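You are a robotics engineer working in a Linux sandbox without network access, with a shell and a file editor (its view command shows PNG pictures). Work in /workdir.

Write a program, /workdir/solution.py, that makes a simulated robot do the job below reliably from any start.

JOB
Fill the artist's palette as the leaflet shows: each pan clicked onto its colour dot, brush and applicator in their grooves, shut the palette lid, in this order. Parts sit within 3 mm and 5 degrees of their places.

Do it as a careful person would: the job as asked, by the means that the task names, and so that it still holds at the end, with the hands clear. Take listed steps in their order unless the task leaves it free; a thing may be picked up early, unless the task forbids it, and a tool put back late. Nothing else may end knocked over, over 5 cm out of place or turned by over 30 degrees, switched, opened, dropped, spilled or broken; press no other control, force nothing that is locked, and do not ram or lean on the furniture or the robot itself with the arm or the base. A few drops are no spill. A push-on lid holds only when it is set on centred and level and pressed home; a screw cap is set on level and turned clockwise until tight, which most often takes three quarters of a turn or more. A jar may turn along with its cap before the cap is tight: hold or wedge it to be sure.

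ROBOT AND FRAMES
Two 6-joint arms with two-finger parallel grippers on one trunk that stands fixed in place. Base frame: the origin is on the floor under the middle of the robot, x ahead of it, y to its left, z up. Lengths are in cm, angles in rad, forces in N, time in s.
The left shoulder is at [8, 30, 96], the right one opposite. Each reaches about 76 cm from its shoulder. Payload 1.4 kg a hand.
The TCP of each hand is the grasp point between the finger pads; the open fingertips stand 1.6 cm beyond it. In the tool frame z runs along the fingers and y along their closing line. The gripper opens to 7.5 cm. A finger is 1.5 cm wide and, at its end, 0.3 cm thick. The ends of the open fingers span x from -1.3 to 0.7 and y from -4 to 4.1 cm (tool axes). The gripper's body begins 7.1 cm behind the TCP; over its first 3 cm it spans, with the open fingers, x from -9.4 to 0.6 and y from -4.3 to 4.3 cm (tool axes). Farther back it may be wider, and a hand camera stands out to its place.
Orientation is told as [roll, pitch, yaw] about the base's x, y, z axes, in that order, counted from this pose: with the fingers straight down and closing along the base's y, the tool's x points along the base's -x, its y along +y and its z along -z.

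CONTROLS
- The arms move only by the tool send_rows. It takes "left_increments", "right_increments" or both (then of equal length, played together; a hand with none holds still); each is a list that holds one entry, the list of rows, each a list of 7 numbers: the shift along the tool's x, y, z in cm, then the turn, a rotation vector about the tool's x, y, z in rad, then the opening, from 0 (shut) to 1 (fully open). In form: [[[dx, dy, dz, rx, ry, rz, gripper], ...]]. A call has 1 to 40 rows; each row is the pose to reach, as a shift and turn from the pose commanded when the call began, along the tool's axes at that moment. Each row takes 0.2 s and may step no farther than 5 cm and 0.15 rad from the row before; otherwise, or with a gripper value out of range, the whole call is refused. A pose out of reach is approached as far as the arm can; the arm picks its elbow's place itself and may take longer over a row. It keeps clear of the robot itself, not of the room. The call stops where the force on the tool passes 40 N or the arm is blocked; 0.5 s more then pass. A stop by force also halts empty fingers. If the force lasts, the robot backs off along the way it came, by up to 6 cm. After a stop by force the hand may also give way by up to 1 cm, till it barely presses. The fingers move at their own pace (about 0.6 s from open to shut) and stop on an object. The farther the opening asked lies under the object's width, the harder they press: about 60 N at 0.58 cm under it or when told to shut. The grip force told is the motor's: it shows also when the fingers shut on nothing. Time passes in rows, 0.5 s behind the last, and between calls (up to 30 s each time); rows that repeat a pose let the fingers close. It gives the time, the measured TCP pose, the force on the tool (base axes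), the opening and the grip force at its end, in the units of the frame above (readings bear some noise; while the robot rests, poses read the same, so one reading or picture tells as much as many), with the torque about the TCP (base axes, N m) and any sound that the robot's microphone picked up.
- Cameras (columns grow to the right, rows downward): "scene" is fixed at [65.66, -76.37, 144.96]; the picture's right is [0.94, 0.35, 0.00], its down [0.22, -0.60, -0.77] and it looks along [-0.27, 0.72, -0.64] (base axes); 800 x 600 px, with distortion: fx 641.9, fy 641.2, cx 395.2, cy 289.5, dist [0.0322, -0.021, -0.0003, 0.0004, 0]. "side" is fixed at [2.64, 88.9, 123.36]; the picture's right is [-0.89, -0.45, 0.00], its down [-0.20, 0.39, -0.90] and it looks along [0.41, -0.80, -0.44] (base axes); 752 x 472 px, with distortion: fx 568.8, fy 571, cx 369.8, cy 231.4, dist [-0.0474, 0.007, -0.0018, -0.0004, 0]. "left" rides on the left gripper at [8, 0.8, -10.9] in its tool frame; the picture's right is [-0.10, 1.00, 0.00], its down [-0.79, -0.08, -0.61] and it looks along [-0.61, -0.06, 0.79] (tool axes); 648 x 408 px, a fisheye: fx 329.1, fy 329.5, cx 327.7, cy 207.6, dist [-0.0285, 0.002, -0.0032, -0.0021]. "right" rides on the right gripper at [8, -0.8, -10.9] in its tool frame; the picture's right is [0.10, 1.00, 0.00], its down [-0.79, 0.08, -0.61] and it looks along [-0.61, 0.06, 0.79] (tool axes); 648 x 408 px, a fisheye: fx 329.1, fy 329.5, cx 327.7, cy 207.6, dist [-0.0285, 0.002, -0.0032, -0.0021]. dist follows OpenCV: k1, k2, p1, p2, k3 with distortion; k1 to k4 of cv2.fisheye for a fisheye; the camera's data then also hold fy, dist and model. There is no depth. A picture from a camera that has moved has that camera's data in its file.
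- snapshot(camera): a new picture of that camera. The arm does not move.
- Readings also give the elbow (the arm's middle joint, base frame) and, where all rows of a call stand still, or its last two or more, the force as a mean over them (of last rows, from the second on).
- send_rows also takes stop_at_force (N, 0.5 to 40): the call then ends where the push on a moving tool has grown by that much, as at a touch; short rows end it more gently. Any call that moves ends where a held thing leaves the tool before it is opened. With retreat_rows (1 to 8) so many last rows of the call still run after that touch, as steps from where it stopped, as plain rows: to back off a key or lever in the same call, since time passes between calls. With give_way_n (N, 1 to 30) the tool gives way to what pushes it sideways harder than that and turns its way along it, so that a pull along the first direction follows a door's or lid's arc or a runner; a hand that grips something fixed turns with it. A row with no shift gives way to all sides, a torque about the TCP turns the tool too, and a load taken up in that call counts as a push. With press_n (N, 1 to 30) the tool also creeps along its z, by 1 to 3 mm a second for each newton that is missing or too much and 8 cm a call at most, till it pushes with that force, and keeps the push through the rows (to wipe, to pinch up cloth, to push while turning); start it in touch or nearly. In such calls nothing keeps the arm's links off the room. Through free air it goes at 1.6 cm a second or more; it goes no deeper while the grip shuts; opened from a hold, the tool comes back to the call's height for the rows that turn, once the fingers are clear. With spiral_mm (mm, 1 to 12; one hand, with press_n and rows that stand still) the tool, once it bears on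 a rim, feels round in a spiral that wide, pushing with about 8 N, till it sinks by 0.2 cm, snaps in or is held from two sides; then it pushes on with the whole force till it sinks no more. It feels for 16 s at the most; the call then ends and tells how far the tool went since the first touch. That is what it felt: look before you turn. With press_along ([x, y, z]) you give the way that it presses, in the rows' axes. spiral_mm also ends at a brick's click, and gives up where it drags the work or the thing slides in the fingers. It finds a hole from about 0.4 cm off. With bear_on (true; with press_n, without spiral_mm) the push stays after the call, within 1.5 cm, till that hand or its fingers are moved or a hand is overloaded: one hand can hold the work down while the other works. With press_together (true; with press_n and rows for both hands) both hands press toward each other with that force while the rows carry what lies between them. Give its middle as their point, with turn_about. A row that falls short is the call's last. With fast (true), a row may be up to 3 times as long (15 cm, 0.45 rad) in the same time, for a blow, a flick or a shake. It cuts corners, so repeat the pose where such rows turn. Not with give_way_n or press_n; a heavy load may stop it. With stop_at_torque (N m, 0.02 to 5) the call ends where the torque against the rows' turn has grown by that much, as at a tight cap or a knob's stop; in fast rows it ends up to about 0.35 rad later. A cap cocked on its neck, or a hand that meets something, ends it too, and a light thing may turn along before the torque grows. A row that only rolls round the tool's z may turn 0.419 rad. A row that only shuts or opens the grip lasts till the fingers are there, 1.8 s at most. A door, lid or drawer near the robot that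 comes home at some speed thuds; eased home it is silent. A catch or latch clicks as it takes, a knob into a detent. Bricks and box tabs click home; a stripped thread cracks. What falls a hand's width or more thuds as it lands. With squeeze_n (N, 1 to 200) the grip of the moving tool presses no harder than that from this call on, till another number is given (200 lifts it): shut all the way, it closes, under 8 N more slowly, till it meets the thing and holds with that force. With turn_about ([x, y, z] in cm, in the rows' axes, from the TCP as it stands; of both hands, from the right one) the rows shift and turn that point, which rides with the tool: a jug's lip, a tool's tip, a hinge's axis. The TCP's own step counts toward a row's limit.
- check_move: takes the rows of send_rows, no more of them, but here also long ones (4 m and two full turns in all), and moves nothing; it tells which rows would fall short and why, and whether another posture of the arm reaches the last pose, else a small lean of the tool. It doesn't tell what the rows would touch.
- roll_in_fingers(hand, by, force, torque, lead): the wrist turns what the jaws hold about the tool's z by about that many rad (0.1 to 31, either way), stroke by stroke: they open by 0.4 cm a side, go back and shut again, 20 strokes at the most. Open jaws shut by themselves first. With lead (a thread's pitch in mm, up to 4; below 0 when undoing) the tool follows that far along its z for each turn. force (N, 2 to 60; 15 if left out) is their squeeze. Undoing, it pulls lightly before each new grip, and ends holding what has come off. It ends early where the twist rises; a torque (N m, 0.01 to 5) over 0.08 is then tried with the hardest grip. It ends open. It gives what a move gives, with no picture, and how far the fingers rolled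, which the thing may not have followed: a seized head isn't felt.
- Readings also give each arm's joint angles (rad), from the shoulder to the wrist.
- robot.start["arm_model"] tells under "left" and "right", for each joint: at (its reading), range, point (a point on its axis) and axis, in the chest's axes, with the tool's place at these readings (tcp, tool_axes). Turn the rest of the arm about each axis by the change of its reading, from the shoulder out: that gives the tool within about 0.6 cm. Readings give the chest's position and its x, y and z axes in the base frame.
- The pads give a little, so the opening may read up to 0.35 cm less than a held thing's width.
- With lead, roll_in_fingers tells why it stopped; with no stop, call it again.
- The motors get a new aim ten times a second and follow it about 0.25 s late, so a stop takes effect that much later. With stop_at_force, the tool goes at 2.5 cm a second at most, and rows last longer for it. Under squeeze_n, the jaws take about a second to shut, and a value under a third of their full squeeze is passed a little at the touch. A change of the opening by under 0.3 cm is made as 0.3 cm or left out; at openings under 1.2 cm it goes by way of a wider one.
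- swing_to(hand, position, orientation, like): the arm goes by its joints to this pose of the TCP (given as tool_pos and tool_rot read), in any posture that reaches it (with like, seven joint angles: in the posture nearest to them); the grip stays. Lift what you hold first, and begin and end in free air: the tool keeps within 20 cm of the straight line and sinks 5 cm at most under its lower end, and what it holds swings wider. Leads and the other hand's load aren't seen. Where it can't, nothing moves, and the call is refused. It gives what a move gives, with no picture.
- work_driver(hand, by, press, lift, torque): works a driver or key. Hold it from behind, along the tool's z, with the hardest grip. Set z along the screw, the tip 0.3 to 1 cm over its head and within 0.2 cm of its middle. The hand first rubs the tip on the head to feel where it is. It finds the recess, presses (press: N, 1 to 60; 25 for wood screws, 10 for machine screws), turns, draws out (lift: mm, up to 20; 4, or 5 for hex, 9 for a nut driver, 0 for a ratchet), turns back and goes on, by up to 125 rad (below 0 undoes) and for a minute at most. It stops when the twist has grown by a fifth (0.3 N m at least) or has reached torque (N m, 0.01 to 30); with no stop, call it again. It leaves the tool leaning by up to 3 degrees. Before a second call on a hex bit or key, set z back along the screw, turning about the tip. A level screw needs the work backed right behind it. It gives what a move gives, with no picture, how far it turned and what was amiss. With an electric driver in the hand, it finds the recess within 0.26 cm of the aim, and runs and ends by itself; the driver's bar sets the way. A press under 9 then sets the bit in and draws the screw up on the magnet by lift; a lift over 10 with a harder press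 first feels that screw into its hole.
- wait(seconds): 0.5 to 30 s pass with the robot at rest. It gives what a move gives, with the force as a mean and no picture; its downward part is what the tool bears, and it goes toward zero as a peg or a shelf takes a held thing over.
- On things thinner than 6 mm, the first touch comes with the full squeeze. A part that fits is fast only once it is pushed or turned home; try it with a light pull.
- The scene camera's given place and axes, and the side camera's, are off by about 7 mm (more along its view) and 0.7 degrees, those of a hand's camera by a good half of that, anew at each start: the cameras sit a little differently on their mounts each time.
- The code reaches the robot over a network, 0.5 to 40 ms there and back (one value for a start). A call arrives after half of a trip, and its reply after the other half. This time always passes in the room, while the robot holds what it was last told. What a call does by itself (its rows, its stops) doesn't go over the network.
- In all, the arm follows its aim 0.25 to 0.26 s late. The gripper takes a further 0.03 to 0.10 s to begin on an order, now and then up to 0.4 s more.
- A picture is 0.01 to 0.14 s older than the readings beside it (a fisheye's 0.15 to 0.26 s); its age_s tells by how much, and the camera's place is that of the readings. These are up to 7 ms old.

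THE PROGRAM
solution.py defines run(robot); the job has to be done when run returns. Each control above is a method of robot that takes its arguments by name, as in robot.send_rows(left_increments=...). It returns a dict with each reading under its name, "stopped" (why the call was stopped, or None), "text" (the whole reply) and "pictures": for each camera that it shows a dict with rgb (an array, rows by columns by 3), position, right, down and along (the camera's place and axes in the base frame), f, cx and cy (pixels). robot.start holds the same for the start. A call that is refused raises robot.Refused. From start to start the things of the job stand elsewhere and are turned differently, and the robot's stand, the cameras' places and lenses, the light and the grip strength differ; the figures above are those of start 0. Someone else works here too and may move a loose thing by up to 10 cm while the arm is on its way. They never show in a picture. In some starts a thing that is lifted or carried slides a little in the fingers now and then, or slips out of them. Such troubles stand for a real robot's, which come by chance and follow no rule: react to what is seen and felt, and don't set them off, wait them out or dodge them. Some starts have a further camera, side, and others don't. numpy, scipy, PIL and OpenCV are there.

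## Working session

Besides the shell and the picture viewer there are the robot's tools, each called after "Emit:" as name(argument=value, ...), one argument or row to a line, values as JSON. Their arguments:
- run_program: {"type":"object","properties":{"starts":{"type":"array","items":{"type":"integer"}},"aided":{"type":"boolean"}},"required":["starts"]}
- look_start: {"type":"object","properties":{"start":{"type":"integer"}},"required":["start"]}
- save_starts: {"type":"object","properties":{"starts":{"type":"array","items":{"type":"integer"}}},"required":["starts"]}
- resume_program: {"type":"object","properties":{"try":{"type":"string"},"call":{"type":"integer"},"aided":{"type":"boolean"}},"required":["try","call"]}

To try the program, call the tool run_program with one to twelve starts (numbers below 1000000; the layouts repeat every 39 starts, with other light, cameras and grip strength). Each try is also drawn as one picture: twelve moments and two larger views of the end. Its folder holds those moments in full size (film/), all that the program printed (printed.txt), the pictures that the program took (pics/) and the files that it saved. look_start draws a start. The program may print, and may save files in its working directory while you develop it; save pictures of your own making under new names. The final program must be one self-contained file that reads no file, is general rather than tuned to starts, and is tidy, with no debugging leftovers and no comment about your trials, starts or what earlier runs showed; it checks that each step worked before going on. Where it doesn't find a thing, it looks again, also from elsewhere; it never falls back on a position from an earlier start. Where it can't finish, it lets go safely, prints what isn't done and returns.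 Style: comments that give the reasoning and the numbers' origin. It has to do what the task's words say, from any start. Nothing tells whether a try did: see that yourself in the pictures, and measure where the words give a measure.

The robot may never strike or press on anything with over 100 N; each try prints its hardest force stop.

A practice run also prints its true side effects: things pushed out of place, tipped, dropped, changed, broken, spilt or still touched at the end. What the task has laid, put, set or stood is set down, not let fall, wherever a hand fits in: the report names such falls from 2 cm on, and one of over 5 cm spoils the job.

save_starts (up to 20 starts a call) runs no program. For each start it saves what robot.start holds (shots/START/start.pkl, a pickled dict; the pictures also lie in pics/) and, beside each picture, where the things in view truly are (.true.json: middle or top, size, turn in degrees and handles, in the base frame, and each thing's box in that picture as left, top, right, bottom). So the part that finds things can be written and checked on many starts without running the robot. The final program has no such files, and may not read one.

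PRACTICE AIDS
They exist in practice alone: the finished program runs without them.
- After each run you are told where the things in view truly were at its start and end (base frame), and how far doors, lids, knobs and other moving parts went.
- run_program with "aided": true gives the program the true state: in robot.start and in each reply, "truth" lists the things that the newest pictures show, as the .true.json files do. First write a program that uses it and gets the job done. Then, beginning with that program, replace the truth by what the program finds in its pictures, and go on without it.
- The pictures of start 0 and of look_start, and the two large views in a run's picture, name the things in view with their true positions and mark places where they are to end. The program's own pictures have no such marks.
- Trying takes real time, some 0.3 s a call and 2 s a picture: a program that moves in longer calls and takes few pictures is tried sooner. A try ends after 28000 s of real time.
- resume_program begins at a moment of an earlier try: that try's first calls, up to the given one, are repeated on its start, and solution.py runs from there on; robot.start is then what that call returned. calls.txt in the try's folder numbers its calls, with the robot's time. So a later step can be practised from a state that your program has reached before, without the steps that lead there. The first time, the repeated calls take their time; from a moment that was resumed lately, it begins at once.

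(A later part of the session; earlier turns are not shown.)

```bash
cd /workdir && sed -n 1,330p w/src/f_job.py
```

```text
# --------------------------------------------------------------------- the job

# The palette may stand anywhere on the table before the robot; this is the middle of the search.
SEARCH_MIDDLE, SEARCH_REACH = np.array([45.0, 15.0, 75.4]), 22
CALIBRATION_VIEWS = 10
BAND_CONTRAST = 8   # grey levels; a stick's band shows 20 to 40, the bare groove next to none
RIM_Z = -0.15       # a held part's underside that gets lower than this has entered its well
HOVER = 0.3         # of a held part's underside over the palette while it is lined up


class Job:
    def __init__(self, robot):
        self.robot = robot
        self.parts = [Part(*entry) for entry in LEAFLET]
        self.arms = [Arm(robot, side) for side in BASES]
        self.room = None
        self.working = None             # the arm that is out of its parking place
        self.fixed_cameras = {}         # name: place, axes and colour cast
        self.lost_at = None             # where the hand was at the last setback
        self.troubled = False           # whether a setback has yet to be cleared up
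        self.shut = False

    # ---- getting ready

    def prepare(self):
        self.use(None)
        for arm in self.arms:
            self.swing_to_parking(arm)
        origin, views = self.find_palette(), []
        dev(f"origin {origin}")  #dev
        for arm in self.arms:           # the second arm sets out from what the first has found
            self.room = Room(origin, self.parts, self.arms)
            arm.model = Calibration(arm.side, origin)
            arm.pose = self.parking_pose(arm)
            views += self.calibrate(arm)
            origin = BASES[arm.side] - arm.model.stand()[0]
        origin = np.mean([BASES[arm.side] - arm.model.stand()[0] for arm in self.arms], 0)
        self.room = Room(origin, self.parts, self.arms)
        self.adopt_fixed_cameras(origin)
        leaflet = locate_leaflet(views, self.parts)
        if leaflet:
            self.room.leaflet = leaflet_box(*leaflet)
        self.search(self.parts, views + self.fixed_views())

    @staticmethod
    def parking(arm):
        """High up and turned outward, clear of the other arm and of the scene camera's view."""
        heading = rot(2, 0.85 if arm.side == "left" else -0.85)
        return heading @ [24.0, 0, 4.0], heading @ FINGERS_DOWN

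    def parking_pose(self, arm):
        tcp, axes = self.parking(arm)
        return np.r_[arm.model.stand()[0] + tcp + axes @ TIP, np.arctan2(tcp[1], tcp[0]), 0, 0]

    def swing_to_parking(self, arm):
        """Park an arm without a plan: up over everything, or as far as it goes, then by the robot's own swing."""
        tcp, axes = arm.command
        with suppress(Setback):
            arm.send(inverse(np.r_[tcp[:2], 7.0], axes)[None])
        arm.swing(*self.parking(arm))

    def use(self, arm):
        """Park the arm that was at work, if it is not this one."""
        if self.working not in (None, arm):
            self.working.move(self.room.way(self.working, self.parking_pose(self.working)))
        self.working = arm

    def find_palette(self):
        """The palette's origin in the base frame, to a centimetre or two."""
        def pictures():
            fixed = [name for name in ("scene", "side") if name in self.robot.start["pictures"]]
            for name in fixed:
                yield self.robot.start["pictures"][name]
                yield self.robot.snapshot(camera=name)["pictures"][name]
            for arm, inward in zip(self.arms, (-1, 1)):
                for heading in (0.3, 0.8):
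                    arm.swing(rot(2, inward * heading) @ [20, 0, 6.0], rot(2, inward * heading) @ FINGERS_DOWN)
                    picture = self.robot.snapshot(camera=arm.side)["pictures"][arm.side]
                    arm.swing(*self.parking(arm))
                    yield picture

        for picture in pictures():
            view, score = search_palette(as_told(picture, SEARCH_MIDDLE), self.parts, SEARCH_REACH, [0], [0])
            dev(f"palette score {score:.2f}")  #dev
            if score > 0.55:
                return picture["position"] - view.position
        raise Setback("no camera shows the palette")

    def adopt_fixed_cameras(self, origin):
        """Place the fixed cameras that show the palette by it, which takes out most of their error."""
        for name in ("scene", "side"):
            if name in self.robot.start["pictures"]:
                picture = self.robot.snapshot(camera=name)["pictures"][name]
                view, score = search_palette(as_told(picture, origin), self.parts, 4, [0], [0])
                if score > 0.5:
                    self.fixed_cameras[name] = view.position, view.axes, colour_cast(view)

    def fixed_views(self):
        return [View(balanced(self.robot.snapshot(camera=name)["pictures"][name], cast), position, axes)
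                for name, (position, axes, cast) in self.fixed_cameras.items()]

    def lookouts(self, arm, targets, margin, lean=0.0):
        """Random free poses, and how sharply each would show targets that face up, or lean toward the robot."""
        radius, heading, z, turn, tilt = RANDOM.uniform(
            [18, -1.5, 4, -1.6, lean - 0.35], [60, 1.5, 20, 1.6, lean + 0.7], (4000, 5)).T
        base = arm.model.stand()[0]
        poses = np.stack([base[0] + radius * np.cos(heading), base[1] + radius * np.sin(heading), z,
                          heading + turn, tilt, 0 * z], -1)
        poses = poses[within(TABLE, poses, 3)]
        poses = poses[self.room.clearance(arm, poses, FULL_OPENING) > margin]
        blank = arm.view(self.robot.start["pictures"][arm.side], arm.q, FULL_OPENING)
        views = (View(blank.picture, *arm.model.camera(q), blank.hidden) for q in arm.model.joints(poses))
        return poses, np.array([self.sharpness(view, targets, rot(1, -lean) @ UP) for view in views])

    def sharpness(self, view, points, normal=UP):
        """Pixels per cm with which a view shows points; the lid's frame and pane halve their worth."""
        shown = view.shows(view.project(points)) & (unit(view.position - points) @ normal > 0.4)
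        shown &= ~self.room.hides(view.position, points)
        return shown * sharpness(view, points, normal) / (1 + hidden_by(lid_box(self.room.lid), view.position, points))

    def look_from(self, arm, pose, margin=0.9):
        """The view from a pose; None if no way leads there."""
        self.use(arm)
        arm.opening = FULL_OPENING
        try:
            way = self.room.way(arm, raised(pose, 1.2), margin)
        except Setback:
            return None
        arm.settle(pose, way)
        return arm.look()

    def fix_camera(self, view):
        """The view as the palette alone places it, and the covariance; by a wide search if need be, else None."""
        _, step, covariance, share = fit_palette(view, self.parts, np.array([0.5, 0.03]), (8, 5, 3, 2, 2))
        if share < 0.65:
            view, _ = search_palette(view, self.parts, 5, (-1.5, 0, 1.5), np.radians([-6, -3, 0, 3, 6]))
            view = fit_palette(view, self.parts, np.array([1, 0.06]), (10, 8, 5, 3, 2))[0]
            _, step, covariance, share = fit_palette(view, self.parts, np.array([1, 0.06]), (3, 2, 2))
        return (view.moved(step), covariance) if share >= 0.65 else None

    def corrected(self, view):
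        """A calibrated view, corrected by the palette's edges if they show.

        It is mostly within a millimetre or two, but several times that where a gear's play has changed sides.
        """
        fits = [fit_palette(view, self.parts, np.array(spread), reaches)
                for spread, reaches in (((0.15, 0.003), (4, 3, 2, 2)), ((0.3, 0.006), (16, 10, 6, 4, 3, 2, 2)))]
        fixed, _, _, share = fits[int(fits[1][3] > fits[0][3] + 0.05)]
        dev(f"  palette share {fits[0][3]:.2f} {fits[1][3]:.2f}", 1 + (share > 0.55))  #dev
        return fixed if share > 0.45 else view

    def calibrate(self, arm):
        """Look at the palette in very different postures. Gives the views, for the search for parts."""
        wells = np.array([part.home[:3] for part in self.parts])
        poses, sharp = self.lookouts(arm, wells, 2.5)
        worth = np.minimum(sharp, 9).mean(1)
        poses = poses[worth > 0.6 * np.sort(worth)[-20]]
        postures = arm.model.joints(poses) * [2, 1.5, 1.5, 1, 1, 0.6]
        novelty = np.full(len(poses), 9.0)
        taken = []
        for _ in range(3 * CALIBRATION_VIEWS):
            # The first moves may be off by 4 cm, so they keep that far from everything.
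            margin = max(1.5, 5.0 - 1.2 * len(arm.model.fixes))
            room = self.room.clearance(arm, poses, FULL_OPENING)
            slant = 0 if taken else np.abs(poses[:, 4])         # the very first look is an upright one
            best = np.argmax(np.where(room > margin, novelty, 0) + 0.01 * room - 0.3 * slant)
            novelty = np.minimum(novelty, np.linalg.norm(postures - postures[best], axis=1))
            view = self.look_from(arm, poses[best], margin)
            if view is None:
                continue
            taken.append((view.picture, arm.q, arm.gap))
            fix = self.fix_camera(view)
            if fix:
                dev(f"  cal {arm.side} {poses[best]} off {fix[0].position - view.position} {np.degrees(turn_vector(fix[0].axes @ view.axes.T))}")  #dev
                arm.model.add(arm.q, *fix)
                arm.pose = arm.actual()
            if len(arm.model.fixes) == CALIBRATION_VIEWS:
                break
        else:
            raise Setback(f"the {arm.side} camera does not show the palette clearly")
        tips = locate_fingertips([View(picture, *arm.model.mount()) for picture, _, _ in taken], FULL_OPENING)
        if tips is None:
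            raise Setback(f"the {arm.side} camera does not show the fingertips")
        arm.model.tips = taken[0][0], tips
        arm.model.fit()
        dev_model(arm)  #dev
        arm.cast = np.median([colour_cast(arm.view(*shot)) for shot in taken], 0)
        return [arm.view(*shot) for shot in taken]

    # ---- finding parts

    def sightings(self, view, area=TABLE, strays=()):
        """The loose parts that a view shows on the table, and the strays among them on the palette."""
        found = find_parts(view, [part for part in self.parts if not part.done], area)
        if strays:
            found += find_parts(view, strays, FIXTURE, on_palette=True)
        for sighting in found:
            # The fixed cameras are placed to 7 mm only, so a hand's camera has the better word.
            sighting.quality *= 1 if view.picture["model"] == "fisheye" else 0.45
        return [s for s in found if not self.room.hides(view.position, s.place[:3] + UP)
                and all(distance_to(p.kind.body, p.home, s.place) > -0.6 for p in self.parts
                        if p.done and p.kind is s.kind and mismatch(s.tone, p, s.shade) < 3.5)]

    def note(self, sightings, last_places, wanted):
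        """Update the parts' places. One that isn't wanted is moved only on the word of a good sighting."""
        named = name_sightings(sightings, last_places)
        for part, sighting in named.items():
            if part in wanted or sighting.quality > 5:
                part.place = sighting.place
        return named

    def search(self, wanted, views, near=None):
        """Find these parts: in the given views, then from wherever most of the unseen table shows."""
        cells = grid(np.add(TABLE, [2, -9, 2, -2]), TABLE_Z + 1, 3.0).reshape(-1, 3)
        unseen = np.ones(len(cells))
        if near is not None:
            apart = np.linalg.norm((cells - near[:3])[:, :2], axis=1)
            unseen = 0.02 + np.exp(-0.5 * (apart / 8) ** 2) + 5 * (apart < 3)
        last_places = {part: part.place for part in self.parts if not part.done}
        strays = wanted if near is not None and within(FIXTURE, near, 12) else ()
        found, options = [], None

        def chance(sharp):
            return np.clip((sharp - 2.5) / 5, 0, 0.7)

        for looks in range(16):
            for view in views:
                found += self.sightings(view, strays=strays)
                unseen *= 1 - chance(self.sharpness(view, cells)) * (view.picture["model"] == "fisheye")
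            named = self.note(found, last_places, wanted)
            missing = [part for part in wanted if part not in named or named[part].quality < 3.5 - 0.5 * looks]
            dev(f"search: missing {[(p.name, p in named) for p in missing]} unseen {unseen.sum():.0f}")  #dev
            if not missing:
                break
            if looks == 0:
                for part in missing:
                    if part in named:       # glimpsed: a closer look is due
                        unseen += 10 * (np.linalg.norm(cells - part.place[:3], axis=1) < 3)
                options = {arm: self.lookouts(arm, cells, 1.5) for arm in self.room.free_arms()}
            gains = {arm: chance(sharp) @ unseen * (1.2 if arm is self.working else 1)
                     for arm, (_, sharp) in options.items()}
            arm = max(gains, key=lambda a: gains[a].max())
            poses, sharp = options[arm]
            views = list(filter(None, [self.look_from(arm, poses[gains[arm].argmax()])]))
            sharp[gains[arm].argmax()] = 0
            if looks % 5 == 1:
                views += self.fixed_views()
        for part in wanted:
            if part not in named:
                part.place = None
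        dev_parts(self)  #dev

    def spot(self, arm, part):
        """Look for a part under the hand, and farther if it is gone. Gives how far off it lay."""
        view, before = arm.look(), part.place
        x, y = before[:2]
        last_places = {other: other.place for other in self.parts if not other.done}
        # Whatever has been put beside it is noted too, so that the fingers keep clear of it.
        found = self.sightings(view, (x - 9, x + 9, y - 9, y + 9))
        found += filter(None, [confirm(view, part, before, expected=True)])
        if part not in self.note(found, last_places, [part]):
            dev(f"  spot: {part.name} not there {part.vouched}")  #dev
            if part.vouched:
                return 0.0
            self.search([part], [view], before)
            part.vouched = part.place is not None and np.linalg.norm((part.place - before)[:2]) < 0.6
            return np.inf
        period = 2 * np.pi if part.kind is BRUSH else np.pi
        part.place[3] = before[3] + (0 if part.kind.body.round else wrap(part.place[3] - before[3], period))
        dev(f"  spot moved {part.place - before} {dev_truth(part, part.place)}", 1 + (np.linalg.norm(part.place - before) < 0.5))  #dev
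        return np.linalg.norm((part.place - before) * [1, 1, 0, part.kind.lever])

    # ---- moving parts

    def attempt(self, what, step):
        """Clear up after the last setback, then take a step. Gives whether it went well."""
        try:
            self.recover()
            step()
            return True
        except (Setback, self.robot.Refused, ValueError) as setback:    # the last from a choice among none
            print(f"{what}: {setback}")
            dev(f"SETBACK {what}: {setback} {traceback.format_exc() if isinstance(setback, ValueError) else ''}")  #dev
            self.troubled = True
            return False

    def fill_palette(self):
        """All pans, then the brush, then the applicator. A pan that fails gets a second turn after the others."""
        pans, sticks = self.parts[:-2], self.parts[-2:]
        for pan in pans * 2:
            self.fill(pan)
        for _ in range(3):
            for stick in sticks:
                if all(part.done for part in self.parts[:self.parts.index(stick)]):
                    self.fill(stick)
            if not all(part.done for part in self.parts):
                break
            if self.attempt("last look", lambda: self.inspect(sticks)):
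                return
        raise Setback("the palette is not full")

    def fill(self, part):
        """Bring one part into its well, starting over from where it lies after each setback."""
        setbacks = 0
        for steps in range(30):
            if part.done or setbacks == 6:
                break
            self.room.whim = 0.7 * (setbacks + steps // 8)
            setbacks += not self.attempt(part.name, lambda: self.advance(part))

    def inspect(self, sticks):
        """No snap holds the sticks, so see that they still lie in their grooves."""
        arm = self.working or self.arms[0]
        poses, sharp = self.lookouts(arm, np.array([stick.home[:3] for stick in sticks]), 2)
        view = self.look_from(arm, poses[sharp.min(1).argmax()]) or arm.look()
        view = self.corrected(view)
        for stick in sticks:
            place, contrast = slide_stick(view, stick, stick.home, 2.0)
            dev(f"inspect {stick.name} {place - stick.home} {contrast:.1f}")  #dev
            if contrast < BAND_CONTRAST or np.linalg.norm(place - stick.home) > 0.6:
                stick.done, stick.place, self.lost_at = False, None, stick.home
                raise Setback(f"the {stick.name} does not show in its groove")

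    def advance(self, part):
        """Do the next thing that brings a part nearer to its well."""
        if part.place is None:
            self.search([part], [], self.lost_at)
        if part.place is None:
            raise Setback("it is nowhere to be seen")
        for room, push in self.approaches():
```

```bash
cd /workdir && sed -n 331,660p w/src/f_job.py; cat w/src/z_run.py
```

```text
            plan = room.rake(part, *push) if push else room.next_leg(part)
            if plan and (room.lid, room.helper) != (self.room.lid, self.room.helper):
                return self.arrange_lid(room)
            if plan:
                self.room.stretching = room.stretching
                return self.rake(part, *plan) if push else self.carry(part, *plan)
        self.search([part], [], part.place)     # a poor view may have misplaced it
        raise Setback("it lies out of reach")

    def approaches(self):
        """Ways to get at a part, the surest first: the room's state, and for a push its margin and if part way will do.

        A part may lie behind the lid or too far out. A grip is surer than a push,
        and the less the lid has to be moved for either, the better.
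        """
        def stretched(rooms):
            return [room.stretched() for room in rooms]

        now, grip, push = self.room, [None], [(0.6, False)]
        now.stretching = False
        standing = [now] + [now.with_lid(lid) for lid in LID_STAYS if lid < now.lid - 0.1]
        yield from product([now.opened(), *standing], grip)
        if now.whim < 1:                # after two setbacks, pushes get their turn first
            yield from product(stretched(standing), grip)
        yield from product(standing, push)
        strokes = {arm: now.with_lid(LID_START).lid_stroke([arm], LID_LOW) for arm in self.arms if not now.helper}
        borne = [now.with_lid(stroke[1], arm, stroke[2]) for arm, stroke in strokes.items() if stroke]
        yield from product(borne, grip)
        yield from product(borne, push)
        for way in (grip, push, [(0.4, True)], [(0.1, True)]):
            yield from product(stretched(borne + standing), way)

    def recover(self):
        """After a setback, set down what is still held, right where the hand is, and park the arm.

        Each move goes as far as it can, since whatever stopped the arm may still be in its way.
        """
        arm, troubled, self.troubled = self.working, self.troubled, False
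        if not troubled or arm is None:
            return
        self.lost_at = arm.pose = arm.actual()
        if len(arm.load) and arm.gap > 0.5:
            corners = arm.pose[:3] + (arm.load - TIP) @ pose_axes(arm.pose).T
            floor = 0 if within(FIXTURE, corners).any() else TABLE_Z
            with suppress(Setback):
                arm.move(line(arm.pose, raised(arm.pose, min(0, floor - corners[:, 2].min())), 0.4))
        with suppress(Setback):
            self.release(arm, min(FULL_OPENING, arm.gap + 1))
        with suppress(Setback):
            self.use(None)
        self.swing_to_parking(arm)
        arm.pose, self.working = self.parking_pose(arm), None
        if self.room.lid < LID_WIDE and not self.room.helper:   # off its stop, the lid gives way to any touch
            with suppress(Setback):
                self.see_lid(arm)

    def rake(self, part, arm, poses):
        """Push a part along the table. A close look comes first, lest the finger land on its rim."""
        dev(f"{part.name}: {arm.side} rakes {poses[0]} by {(poses[-1] - poses[0])[:2]} lid {np.degrees(self.room.lid):.0f}")  #dev
        before = part.place
        self.search([part], [], before)
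        if part.place is None or np.linalg.norm((part.place - before)[:2]) > 0.4:
            return
        self.use(arm)
        arm.opening = 0
        arm.settle(poses[0], self.room.way(arm, raised(poses[0], 1.5)), rise=1.5, tolerance=0.2)
        dev_shot(arm)  #dev
        back = poses[-1] + 0.6 * (poses[0] - poses[1])
        part.place = part.place + np.r_[poses[-1, :3] - poses[1, :3], 0]
        arm.move([*line(poses[0], poses[-1], 0.3), poses[-1], poses[-1]])
        dev(f"  raked, tip off {(arm.actual() - arm.pose)[:3]}")  #dev
        dev_shot(arm)  #dev
        arm.move([back, *line(back, raised(back, 1.5), 0.5)])
        expected = part.place  #dev
        self.search([part], [], part.place)
        dev(f"  part off {None if part.place is None else part.place - expected}")  #dev

    def carry(self, part, arm, pick, drop, home):
        """Take a part with the pose pick and set it down with the pose drop, on the table or at home."""
        kind, planned, turn = part.kind, part.place, pick[3] - part.place[3]
        width, skew = float(grip_width(kind, turn)), 0 if kind.body.round else wrap(turn, np.pi / 2)
        dev(f"{part.name}: {arm.side} {pick[:2].round()} tilt {np.degrees(pick[4]):.0f} skew {skew:.2f} to {'home' if home else drop[:2]} t={arm.clock:.0f}")  #dev
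        self.use(arm)
        arm.opening = open_for(width, skew)
        above = raised(pick, TRAVEL_Z - pick[2])
        arm.settle(raised(above, -0.6), self.room.way(arm, above), rise=0.6)
        if self.spot(arm, part) > 1.0:
            return
        pick = carried(pick, planned, part.place)
        if self.room.clearance(arm, raised(pick, np.array([0, 1.2])), arm.opening, part).min() < -0.35:
            return                      # something now lies where a finger was to go
        arm.settle(pick, rise=1.6, tolerance=0.15, lever=2)
        arm.grip(0)
        part.vouched = False
        self.check_grip(arm, width, skew)
        # The pads centre the part and square it to their faces; along them it stays where it lay.
        miss = (arm.actual() - pick)[:3] @ rot(2, pick[3]) * [1, 0, 1]
        dev(f"  gripped gap {arm.gap} miss {miss}", 2)  #dev
        held, part.place = part.place + [0, 0, 0, skew], None
        arm.load = (put(kind.body.outline(1.5)[0], held) - pick[:3]) @ pose_axes(pick) + TIP
        laid, drop = carried(held, pick, drop), drop + np.r_[rot(2, drop[3]) @ miss, 0, 0, 0]
        arm.move(line(pick, raised(pick, TRAVEL_Z + 0.4 - pick[2]), 0.8))
        lift = WELL_DEPTH + HOVER if home else 0.4
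        arm.settle(raised(drop, lift), self.room.way(arm, raised(drop, TRAVEL_Z - drop[2])),
                   rise=max(0.8, TRAVEL_Z - drop[2] - lift), tolerance=0.3 if home else np.inf)
        if home:
            return self.seat(arm, part, drop, width)
        self.check_grip(arm, width, skew)
        arm.move(line(arm.pose, raised(drop, -0.4 if within(FIXTURE, held) else -0.15), 0.2))
        self.release(arm, open_for(width, skew))
        part.place = np.r_[laid[:2], TABLE_Z, laid[3]]

    def check_grip(self, arm, width, skew=0.0):
        # The pads give by up to 0.35 cm.
        if not width - 0.45 < arm.gap < width + 0.25 + 2 * abs(skew):
            raise Setback(f"the fingers are {arm.gap:.1f} cm apart, not {width:.1f}")

    def release(self, arm, opening):
        arm.load = np.zeros((0, 3))
        arm.grip(opening)
        arm.move(line(arm.pose, raised(arm.pose, max(0.5, TRAVEL_Z + 0.5 - arm.pose[2])), 0.6))

    def seat(self, arm, part, pose, width):
        """Put a held part into its well, for which this is the pose, and press it home."""
        arm.heard = ""
        try:
            self.insert(arm, part, (part.home, pose), width)
            self.release(arm, width + 0.9)
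            if not (part.kind.pan and "snap" in arm.heard):
                self.press_home(arm, part, pose)
        finally:
            # Whatever else happened, a pan that has snapped is never gripped again: it would lift the palette.
            part.done |= part.kind.pan and "snap" in arm.heard
            if part.done:
                part.place = part.home

    def look_round(self, arm, part, place):
        """The hand's view and pose as the palette shows them, leaving aside what a part at this place covers."""
        view, pose = arm.look(), arm.actual()
        rims = View(view.picture, view.position, view.axes, view.hidden.copy())
        rims.hide(np.concatenate([put(part.kind.body.outline(0.8, 0.3)[0], place, z) for z in (0, part.kind.height)]))
        fixed = self.corrected(rims)
        turn = fixed.axes @ view.axes.T
        pose[:4] = *(fixed.position + turn @ (pose[:3] - view.position)), pose[3] + turn_vector(turn)[2]
        return View(view.picture, fixed.position, fixed.axes, view.hidden), pose

    def see_held(self, arm, part, hold, bearing=False):
        """A hold is a part's place and the hand's pose that goes with it. Gives the present one, as seen.

        One picture can't tell near and high from far and low, unless the part is bearing on the well's rim.
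        """
        view, pose = self.look_round(arm, part, carried(*hold, arm.actual()))
        expected, spread = carried(*hold, pose), (0.25, 0.25, 0.06, 0.01)
        dev(f"  bearing at {expected[2]:.2f} {dev_truth(part, expected)}", 1 + (expected[2] < -0.25)) if bearing else 0  #dev
        if bearing and expected[2] > RIM_Z:
            expected[2], spread = 0.0, (0.3, 0.3, 0.01, 0.01)
        if part.kind.pan:
            place, share = fit_part(view, part, expected, spread, (10, 6, 3, 2, 2))
            closing = pose_axes(pose)[:, 1]     # along this line the pads centre it better than a picture can
            place[:3] -= closing * ((place - expected)[:3] @ closing)
        else:
            place, share = slide_stick(view, part, expected, 2.0)
        if share < (0.3 if part.kind.pan else BAND_CONTRAST):
            place = expected
        dev(f"  held at {(place - part.home) * [1, 1, 1, 57.3 * (part.kind.lever > 0)]} share {share:.2f} inhand {np.r_[(place - expected)[:3] @ rot(2, pose[3]), 57.3 * (place - expected)[3]]} model {(pose - arm.actual())[:3]} {dev_truth(part, place)}", 1 + (share > 0.25 and np.linalg.norm(place - expected) < 0.3 and not (bearing and expected[2] == 0)))  #dev
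        dev_held(arm, part, expected, place, place)  #dev
        return place, pose

    def insert(self, arm, part, hold, width):
        """Line a held part up with its well in pictures that show both, and lower it till it is seen to enter."""
        lever, hover = part.kind.lever, part.home + [0, 0, WELL_DEPTH + HOVER, 0]
        tries = 0
        for looks in range(12):
            self.check_grip(arm, width)
            hold, reached = self.see_held(arm, part, hold), arm.actual()
            # The rims lead in by half a millimetre more than the wells' own room.
            if np.linalg.norm((hover - hold[0]) * [1, 1, 0, lever]) < 0.06 + 0.015 * looks or looks == 11:
                arm.move(line(arm.pose, raised(arm.pose, part.home[2] - hold[0][2] - 0.1), 0.2))
                with arm.pushing(4):
                    hold, reached = self.see_held(arm, part, hold, bearing=True), arm.actual()
                tries += 1
                # A part that is gripped low down is let go when the fingertips meet the plate.
                tips = hold[1][2] - TIP_CORNER * abs(np.sin(reached[4]))
                if hold[0][2] < RIM_Z or tips < 0.1 or tries == 3 or looks == 11:
                    return
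            goal = hover if lever else np.r_[hover[:3], hold[0][3]]
            arm.settle(carried(reached, hold[0], goal), tolerance=0.05, lever=lever)

    def press_home(self, arm, part, pose):
        """See that a part lies at its well, then press it down with the shut fingertips."""
        kind = part.kind
        view, _ = self.look_round(arm, part, part.home + [0, 0, 0.3, 0])
        start = part.home + [0, 0, 0.1 * kind.pan, 0]           # a pan stands on its catch till it is pressed
        place, share = fit_part(view, part, start, (0.3, 0.3, 0.02, 0.03), (8, 5, 3, 2))
        error = np.linalg.norm((place - part.home) * [1, 1, 0, kind.lever])
        dev(f"  released after {sum(h['name'] == part.name for h in DEV['held'])}: err {place - start} share {share:.2f} {dev_truth(part, place)}", 1 + (error < 0.15 and share > 0.3))  #dev
        part.place, part.vouched = np.r_[place[:2], ON_PALETTE_Z, place[3]], True
        # Pressed, a pan finds its way in from several millimetres off.
        if error > (0.8 if kind.pan else 0.35):
            raise Setback(f"it lies {error:.1f} cm off its well")
        if not kind.pan and slide_stick(view, part, part.home, 0.6)[1] < BAND_CONTRAST:
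            part.place = None
            raise Setback("it does not show in its groove")
        top = part.home[2] + kind.height + TIP_CORNER * abs(np.sin(pose[4]))
        arm.opening = 0
        arm.settle(raised(pose, top + 0.5 - pose[2]), rise=1.2)
        arm.move(line(arm.pose, raised(arm.pose, -0.55), 0.2))
        if kind.pan:
            # Most pans snap at 16 N, but the joints' friction may take half of a push.
            for force in (16, 23, 30, 36):
                with arm.pushing(force):
                    dev(f"  push {force} heard {arm.heard}", 1 + (force <= 16))  #dev
                    if "snap" in arm.heard:
                        break
        else:
            with arm.pushing(7):
                proud = self.look_round(arm, part, part.home)[1][2] - top
                dev(f"  stick proud {proud:.2f} {dev_truth(part, part.home)}")  #dev
            part.done = proud < 0.15    # with one end on the rim it holds the fingertips 0.25 higher
        arm.move(line(arm.pose, raised(arm.pose, TRAVEL_Z + 0.5 - arm.pose[2]), 0.8))
        if not (part.done or "snap" in arm.heard):
            raise Setback("it has not gone home")

    # ---- the lid

    def lead_lid(self, goal, arms):
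        """Lead the lid toward an angle with one stroke. Gives the arm, still at the lid, and its poses."""
        stroke = self.room.lid_stroke(arms, goal)
        if stroke is None:
            raise Setback("no hand reaches the lid")
        arm, reached, poses = stroke
        dev(f"lid {np.degrees(self.room.lid):.0f} to {np.degrees(reached):.0f}: {arm.side} {poses[0]}")  #dev
        self.use(arm)
        arm.opening = CAGE
        arm.move(self.room.way(arm, backed_off(poses[0], 5)))
        arm.move([*line(arm.pose, poses[0], 0.8), poses[0], *poses, *[poses[-1]] * 3])
        self.room.lid = reached
        dev_shot(arm)  #dev
        return arm, poses

    def leave_lid(self, arm):
        """Draw the fingers off the lid's edge, and see where it has got to."""
        arm.move(line(arm.pose, backed_off(arm.pose, 5), 0.3))
        self.see_lid(arm)

    def see_lid(self, arm):
        """Find the lid's angle; if the clasp does not show, look where it should be and where it may have fallen."""
        views = [arm.look(), *self.fixed_views()]
        for angle in (self.room.lid, self.room.lid, 0, LID_OPEN, np.pi / 2, None):
            seen = locate_lid(views)
            if seen is not None:
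                self.room.lid = LID_OPEN if seen > LID_OPEN - 0.1 else max(seen, 0)
                return
            if angle is not None:
                views += filter(None, [self.look_from(arm, self.clasp_lookout(arm, angle), 2)])
        raise Setback("no camera shows the lid's clasp")

    def clasp_lookout(self, arm, angle):
        """A pose that shows the clasp at this angle from across its arc; 7 pixels a cm are enough."""
        clasp = on_lid(CLASP + np.outer([-5, 0, 5], [0, 1, 0]), angle)
        poses, sharp = self.lookouts(arm, clasp, 3, min(angle, 0.6))
        along_arc = unit(arm.model.eyes(poses) - clasp[1]) @ rot(1, angle) @ UP
        return poses[np.argmax(np.minimum(sharp.min(1), 7) * (1 - along_arc ** 2))]

    def swing_lid(self, goal):
        """Stand the lid at an angle that the hinge holds, or lay it back on its stop."""
        for strokes in range(1, 7):
            if self.room.lid < LID_STAYS[-1] / 2:
                raise Setback("the lid has fallen shut")
            if abs(goal - self.room.lid) < 0.1 or min(goal, self.room.lid) > LID_WIDE:
                return
            # The lid trails the middle between the fingers by 1 to 8 degrees, so they go beyond.
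            beyond = 0.06 * min(strokes, 3) * np.sign(goal - self.room.lid)
            self.leave_lid(self.lead_lid(min(goal + beyond, LID_OPEN), self.arms)[0])
        raise Setback("the lid does not follow the fingers")

    def arrange_lid(self, room):
        """Take the lid toward the state that it has in that room."""
        if self.room.helper:
            self.lift_lid()
        elif room.helper:
            self.swing_lid(LID_START)
            self.room.helper, self.room.stroke = self.lead_lid(LID_LOW, [room.helper])
            self.working = None
        else:
            self.swing_lid(room.lid)

    def lift_lid(self):
        """If a hand bears the lid, let it go back up the way it came."""
        arm, stroke = self.room.helper, self.room.stroke
        if arm:
            self.use(arm)
            self.room.lid, self.room.helper = LID_START, None
            arm.move([*stroke[::-1], *[stroke[0]] * 3])
            self.leave_lid(arm)

    def shut_lid(self):
        """Lower the lid on a finger, and draw that out when it is all but down."""
        def lower():
            if self.room.lid > LID_STAYS[-1] / 2:
                self.swing_lid(min(self.room.lid, LID_STAYS[-1]))
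                self.leave_lid(self.lead_lid(0.05, self.arms)[0])
            else:
                self.see_lid(self.working or self.arms[0])

        for _ in range(4):
            self.shut = self.attempt("lid", lower) and self.room.lid < 0.07
            if self.shut:
                return
        raise Setback("the lid is not seen to be shut")

    # ---- the whole

    def work(self):
        if not any(self.attempt("getting ready", self.prepare) for _ in range(3)):
            raise Setback("the arms are not calibrated")
        self.fill_palette()
        self.shut_lid()

    def withdraw(self):
        """Leave the lid standing by itself and the hands parked."""
        if self.room:
            self.lift_lid()
            self.use(None)
def run(robot):
    job = Job(robot)
    job.attempt("stopped", job.work)
    for _ in range(3):
        if job.attempt("withdrawing", job.withdraw):
            break
    left = [f"the {part.name} is not in its place" for part in job.parts if not part.done]
    left += ["the lid is not shut"] * (not job.shut)
    print("Not done: " + "; ".join(left) if left else "The palette is filled and shut.")
```

```bash
cd /workdir && cat w/p8.py; cat w/p8_m15.txt | cut -c1-260
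```

```text
from off import *
from multiprocessing import Pool
def job(st):
    o,parts,room,arms=world(st); bb=float(os.environ.get("B",0))
    for a in arms: a.model.x[3]=bb/23; a.model.x[6]=bb
    J=Job.__new__(Job); J.room=room; J.arms=arms; J.parts=parts; txt=[]; t0=time.time()
    def carry(part,arm,pick,drop,home):
        if home: part.done=True; tl.append(np.degrees(pick[4])); part.place=part.home; return
        skew=0 if part.kind.body.round else wrap(pick[3]-part.place[3],np.pi/2)
        txt.append(f'relay{np.degrees(pick[4]):.0f}'+('' if part.kind.body.round else f'/{np.degrees(skew):.0f}/{np.linalg.norm((pick-part.place.tolist().__add__([0,0]))[:2]):.1f}'))
        part.place=carried(part.place+[0,0,0,skew],pick,drop)
    def slide(part,arm,poses):
        txt.append(f'[{part.name} {part.place[:2].round()} {arm.side[0]} rake {(poses[-1]-poses[0])[:2].round()} {np.degrees(poses[0,3:]).round()}]'); part.place=part.place+np.r_[(poses[-1]-poses[1])[:3],0]
    def arrange(r):
        room.lid,room.helper,room.stroke=r.lid,r.helper,r.stroke; txt.append(f'LID{np.degrees(r.lid):.0f}'+(r.helper.side[0] if r.helper else ''))
    J.carry,J.rake,J.arrange_lid=carry,slide,arrange; J.search=lambda *a:0; tl=[]
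    for p in parts:
        for _ in range(12):
            if p.place is None or p.done: break
            try: J.advance(p)
            except Setback as s: txt.append(f'FAIL {p.name} {p.place[:2].round()}'); break
        else: txt.append(f'LOOP {p.name}')
        p.place=p.home; p.done=True
    return f'{st} {time.time()-t0:.0f}s tilt{max(tl):.0f} '+' '.join(txt)
if __name__=='__main__':
    for t in Pool(2).imap(job,[int(a) for a in sys.argv[1:]] or range(39)): print(t,flush=True)
0 40s tilt9 relay0 relay45 LID100 relay36/-0/0.2 LID130
1 13s tilt3 relay18 relay45/0/0.2 relay9/-0/0.2
2 31s tilt33 LID85 [beige pan [ 14. -23.] r rake [ 0. -3.] [50. 59. 65.]] relay45 LID130 relay18 relay45 relay0 relay18 relay0 relay-3/0/0.9 relay24/0/0.3
3 12s tilt15 relay33 relay-18 relay-3/0/0.1
4 6s tilt3 relay27 relay3/0/0.1 relay9/0/0.2
5 9s tilt27 relay48 relay36 relay24 relay33 relay18/0/0.3 relay21/0/0.3
6 33s tilt30 relay48 relay9 relay39 LID14r [black pan [11. -3.] l rake [1. 3.] [-8. 30. 92.]] relay36 LID130 relay33 relay9 relay15/0/0.3
7 32s tilt33 relay9 relay18 LID85 relay45 LID130 relay30 relay0
8 9s tilt3 relay9 relay0 relay39/-0/0.2
9 6s tilt12 
10 43s tilt6 relay51 LID14r relay36 LID130
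11 46s tilt27 relay48 relay27 relay39 relay18 LID14r [blue pan [16. -6.] l rake [-3.  4.] [ -5.  44. -58.]] relay42 LID130 relay45/17/1.6 relay18/0/0.3 relay21/0/0.3 relay-24/-17/0.3
12 24s tilt39 LID85 relay48 LID130 relay12 relay9 relay30 relay15 relay39/-0/0.2 relay-9/17/0.2
13 17s tilt3 LID100 relay30/0/0.3 LID130 relay-21/0/0.3
14 15s tilt39 relay15 relay3 relay33 relay18 relay48/-17/0.2 relay21/0/0.3
15 13s tilt33 relay39 relay0 relay21/-0/0.3 relay0/0/0.0
16 12s tilt6 relay48 relay3 relay30 relay36 relay24/-0/0.3 relay-3/-0/0.1 relay39/-0/0.8
17 6s tilt3 relay0 relay15 relay15/-0/0.3 relay24/0/0.3
18 65s tilt18 LID100 relay42 LID130 relay0 LID14l FAIL orange blusher [ 28. -26.] LID130 relay30/0/0.3
19 24s tilt36 relay0 relay9 [yellow pan [ 18. -30.] r rake [-3.  0.] [ 11.  49. 100.]] relay45 relay0 relay30 relay42/0/0.2 relay30/0/1.3 relay51/17/0.2
20 34s tilt33 relay-15 LID73 FAIL purple pan [ 22. -29.] LID130 relay36 relay9/0/0.2 relay21/0/1.3 relay-3/0/0.1
21 25s tilt3 LID100 relay36 LID130 LID85 relay48 LID130
22 31s tilt24 relay0 LID73 relay42/0/0.2 LID130 relay-3/0/0.1
23 37s tilt9 relay45 relay6 relay36 LID73 [orange blusher [ 22. -22.] l rake [4. 1.] [-56.  47.  24.]] relay48/-17/1.1 LID130
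24 19s tilt18 relay0 LID85 relay30 LID130 LID100 [purple pan [ 26. -24.] r rake [-2. -2.] [ 7. 63. 64.]] relay51 LID130
25 5s tilt9 
26 32s tilt36 relay6 relay45 FAIL purple pan [ 21. -23.] FAIL yellow pan [ 19. -14.] relay39 relay-3/0/0.1 relay33/0/0.3 relay21/0/0.3
27 25s tilt9 relay9 relay3 LID14r [purple pan [ 20. -16.] l rake [-4.  2.] [  7.  51. -65.]] [purple pan [ 17. -14.] l rake [-2.  2.] [-21.  30. 113.]] relay33 LID130 relay12/0/0.2 relay27/0/0.3 relay6/0/0.1
28 33s tilt36 relay12 relay9 relay9 LID73 relay48 LID130 relay9 relay-3/0/0.1 [orange blusher [ 18. -35.] r rake [-3. -1.] [ 19.  50. -85.]] relay51/0/0.2
29 30s tilt36 relay0 relay0 relay0 relay0 FAIL pink blusher [ 21. -26.] relay51/-17/1.6 relay18/0/0.3
30 7s tilt24 relay3 relay-3/-0/0.1
31 10s tilt24 relay0 relay45
32 9s tilt3 LID100 relay-12 LID130 relay0/0/0.0
33 12s tilt3 relay36 relay3 relay42/0/0.2 relay-3/-0/0.1
34 30s tilt18 relay0 relay36 LID85 LID73 [purple pan [ 20. -15.] l rake [-1. -3.] [-19.  29. -95.]] relay48 LID130
35 5s tilt6 
36 31s tilt33 relay45 relay0 LID14l relay42 LID130 relay3 relay-3/0/0.1 relay9/-0/0.2 relay27/0/0.3 relay39/0/1.2 relay-3/0/0.1
37 19s tilt15 relay12 LID85 relay42 LID130
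38 6s tilt12 relay6 relay24 relay27 relay12/0/1.2
```

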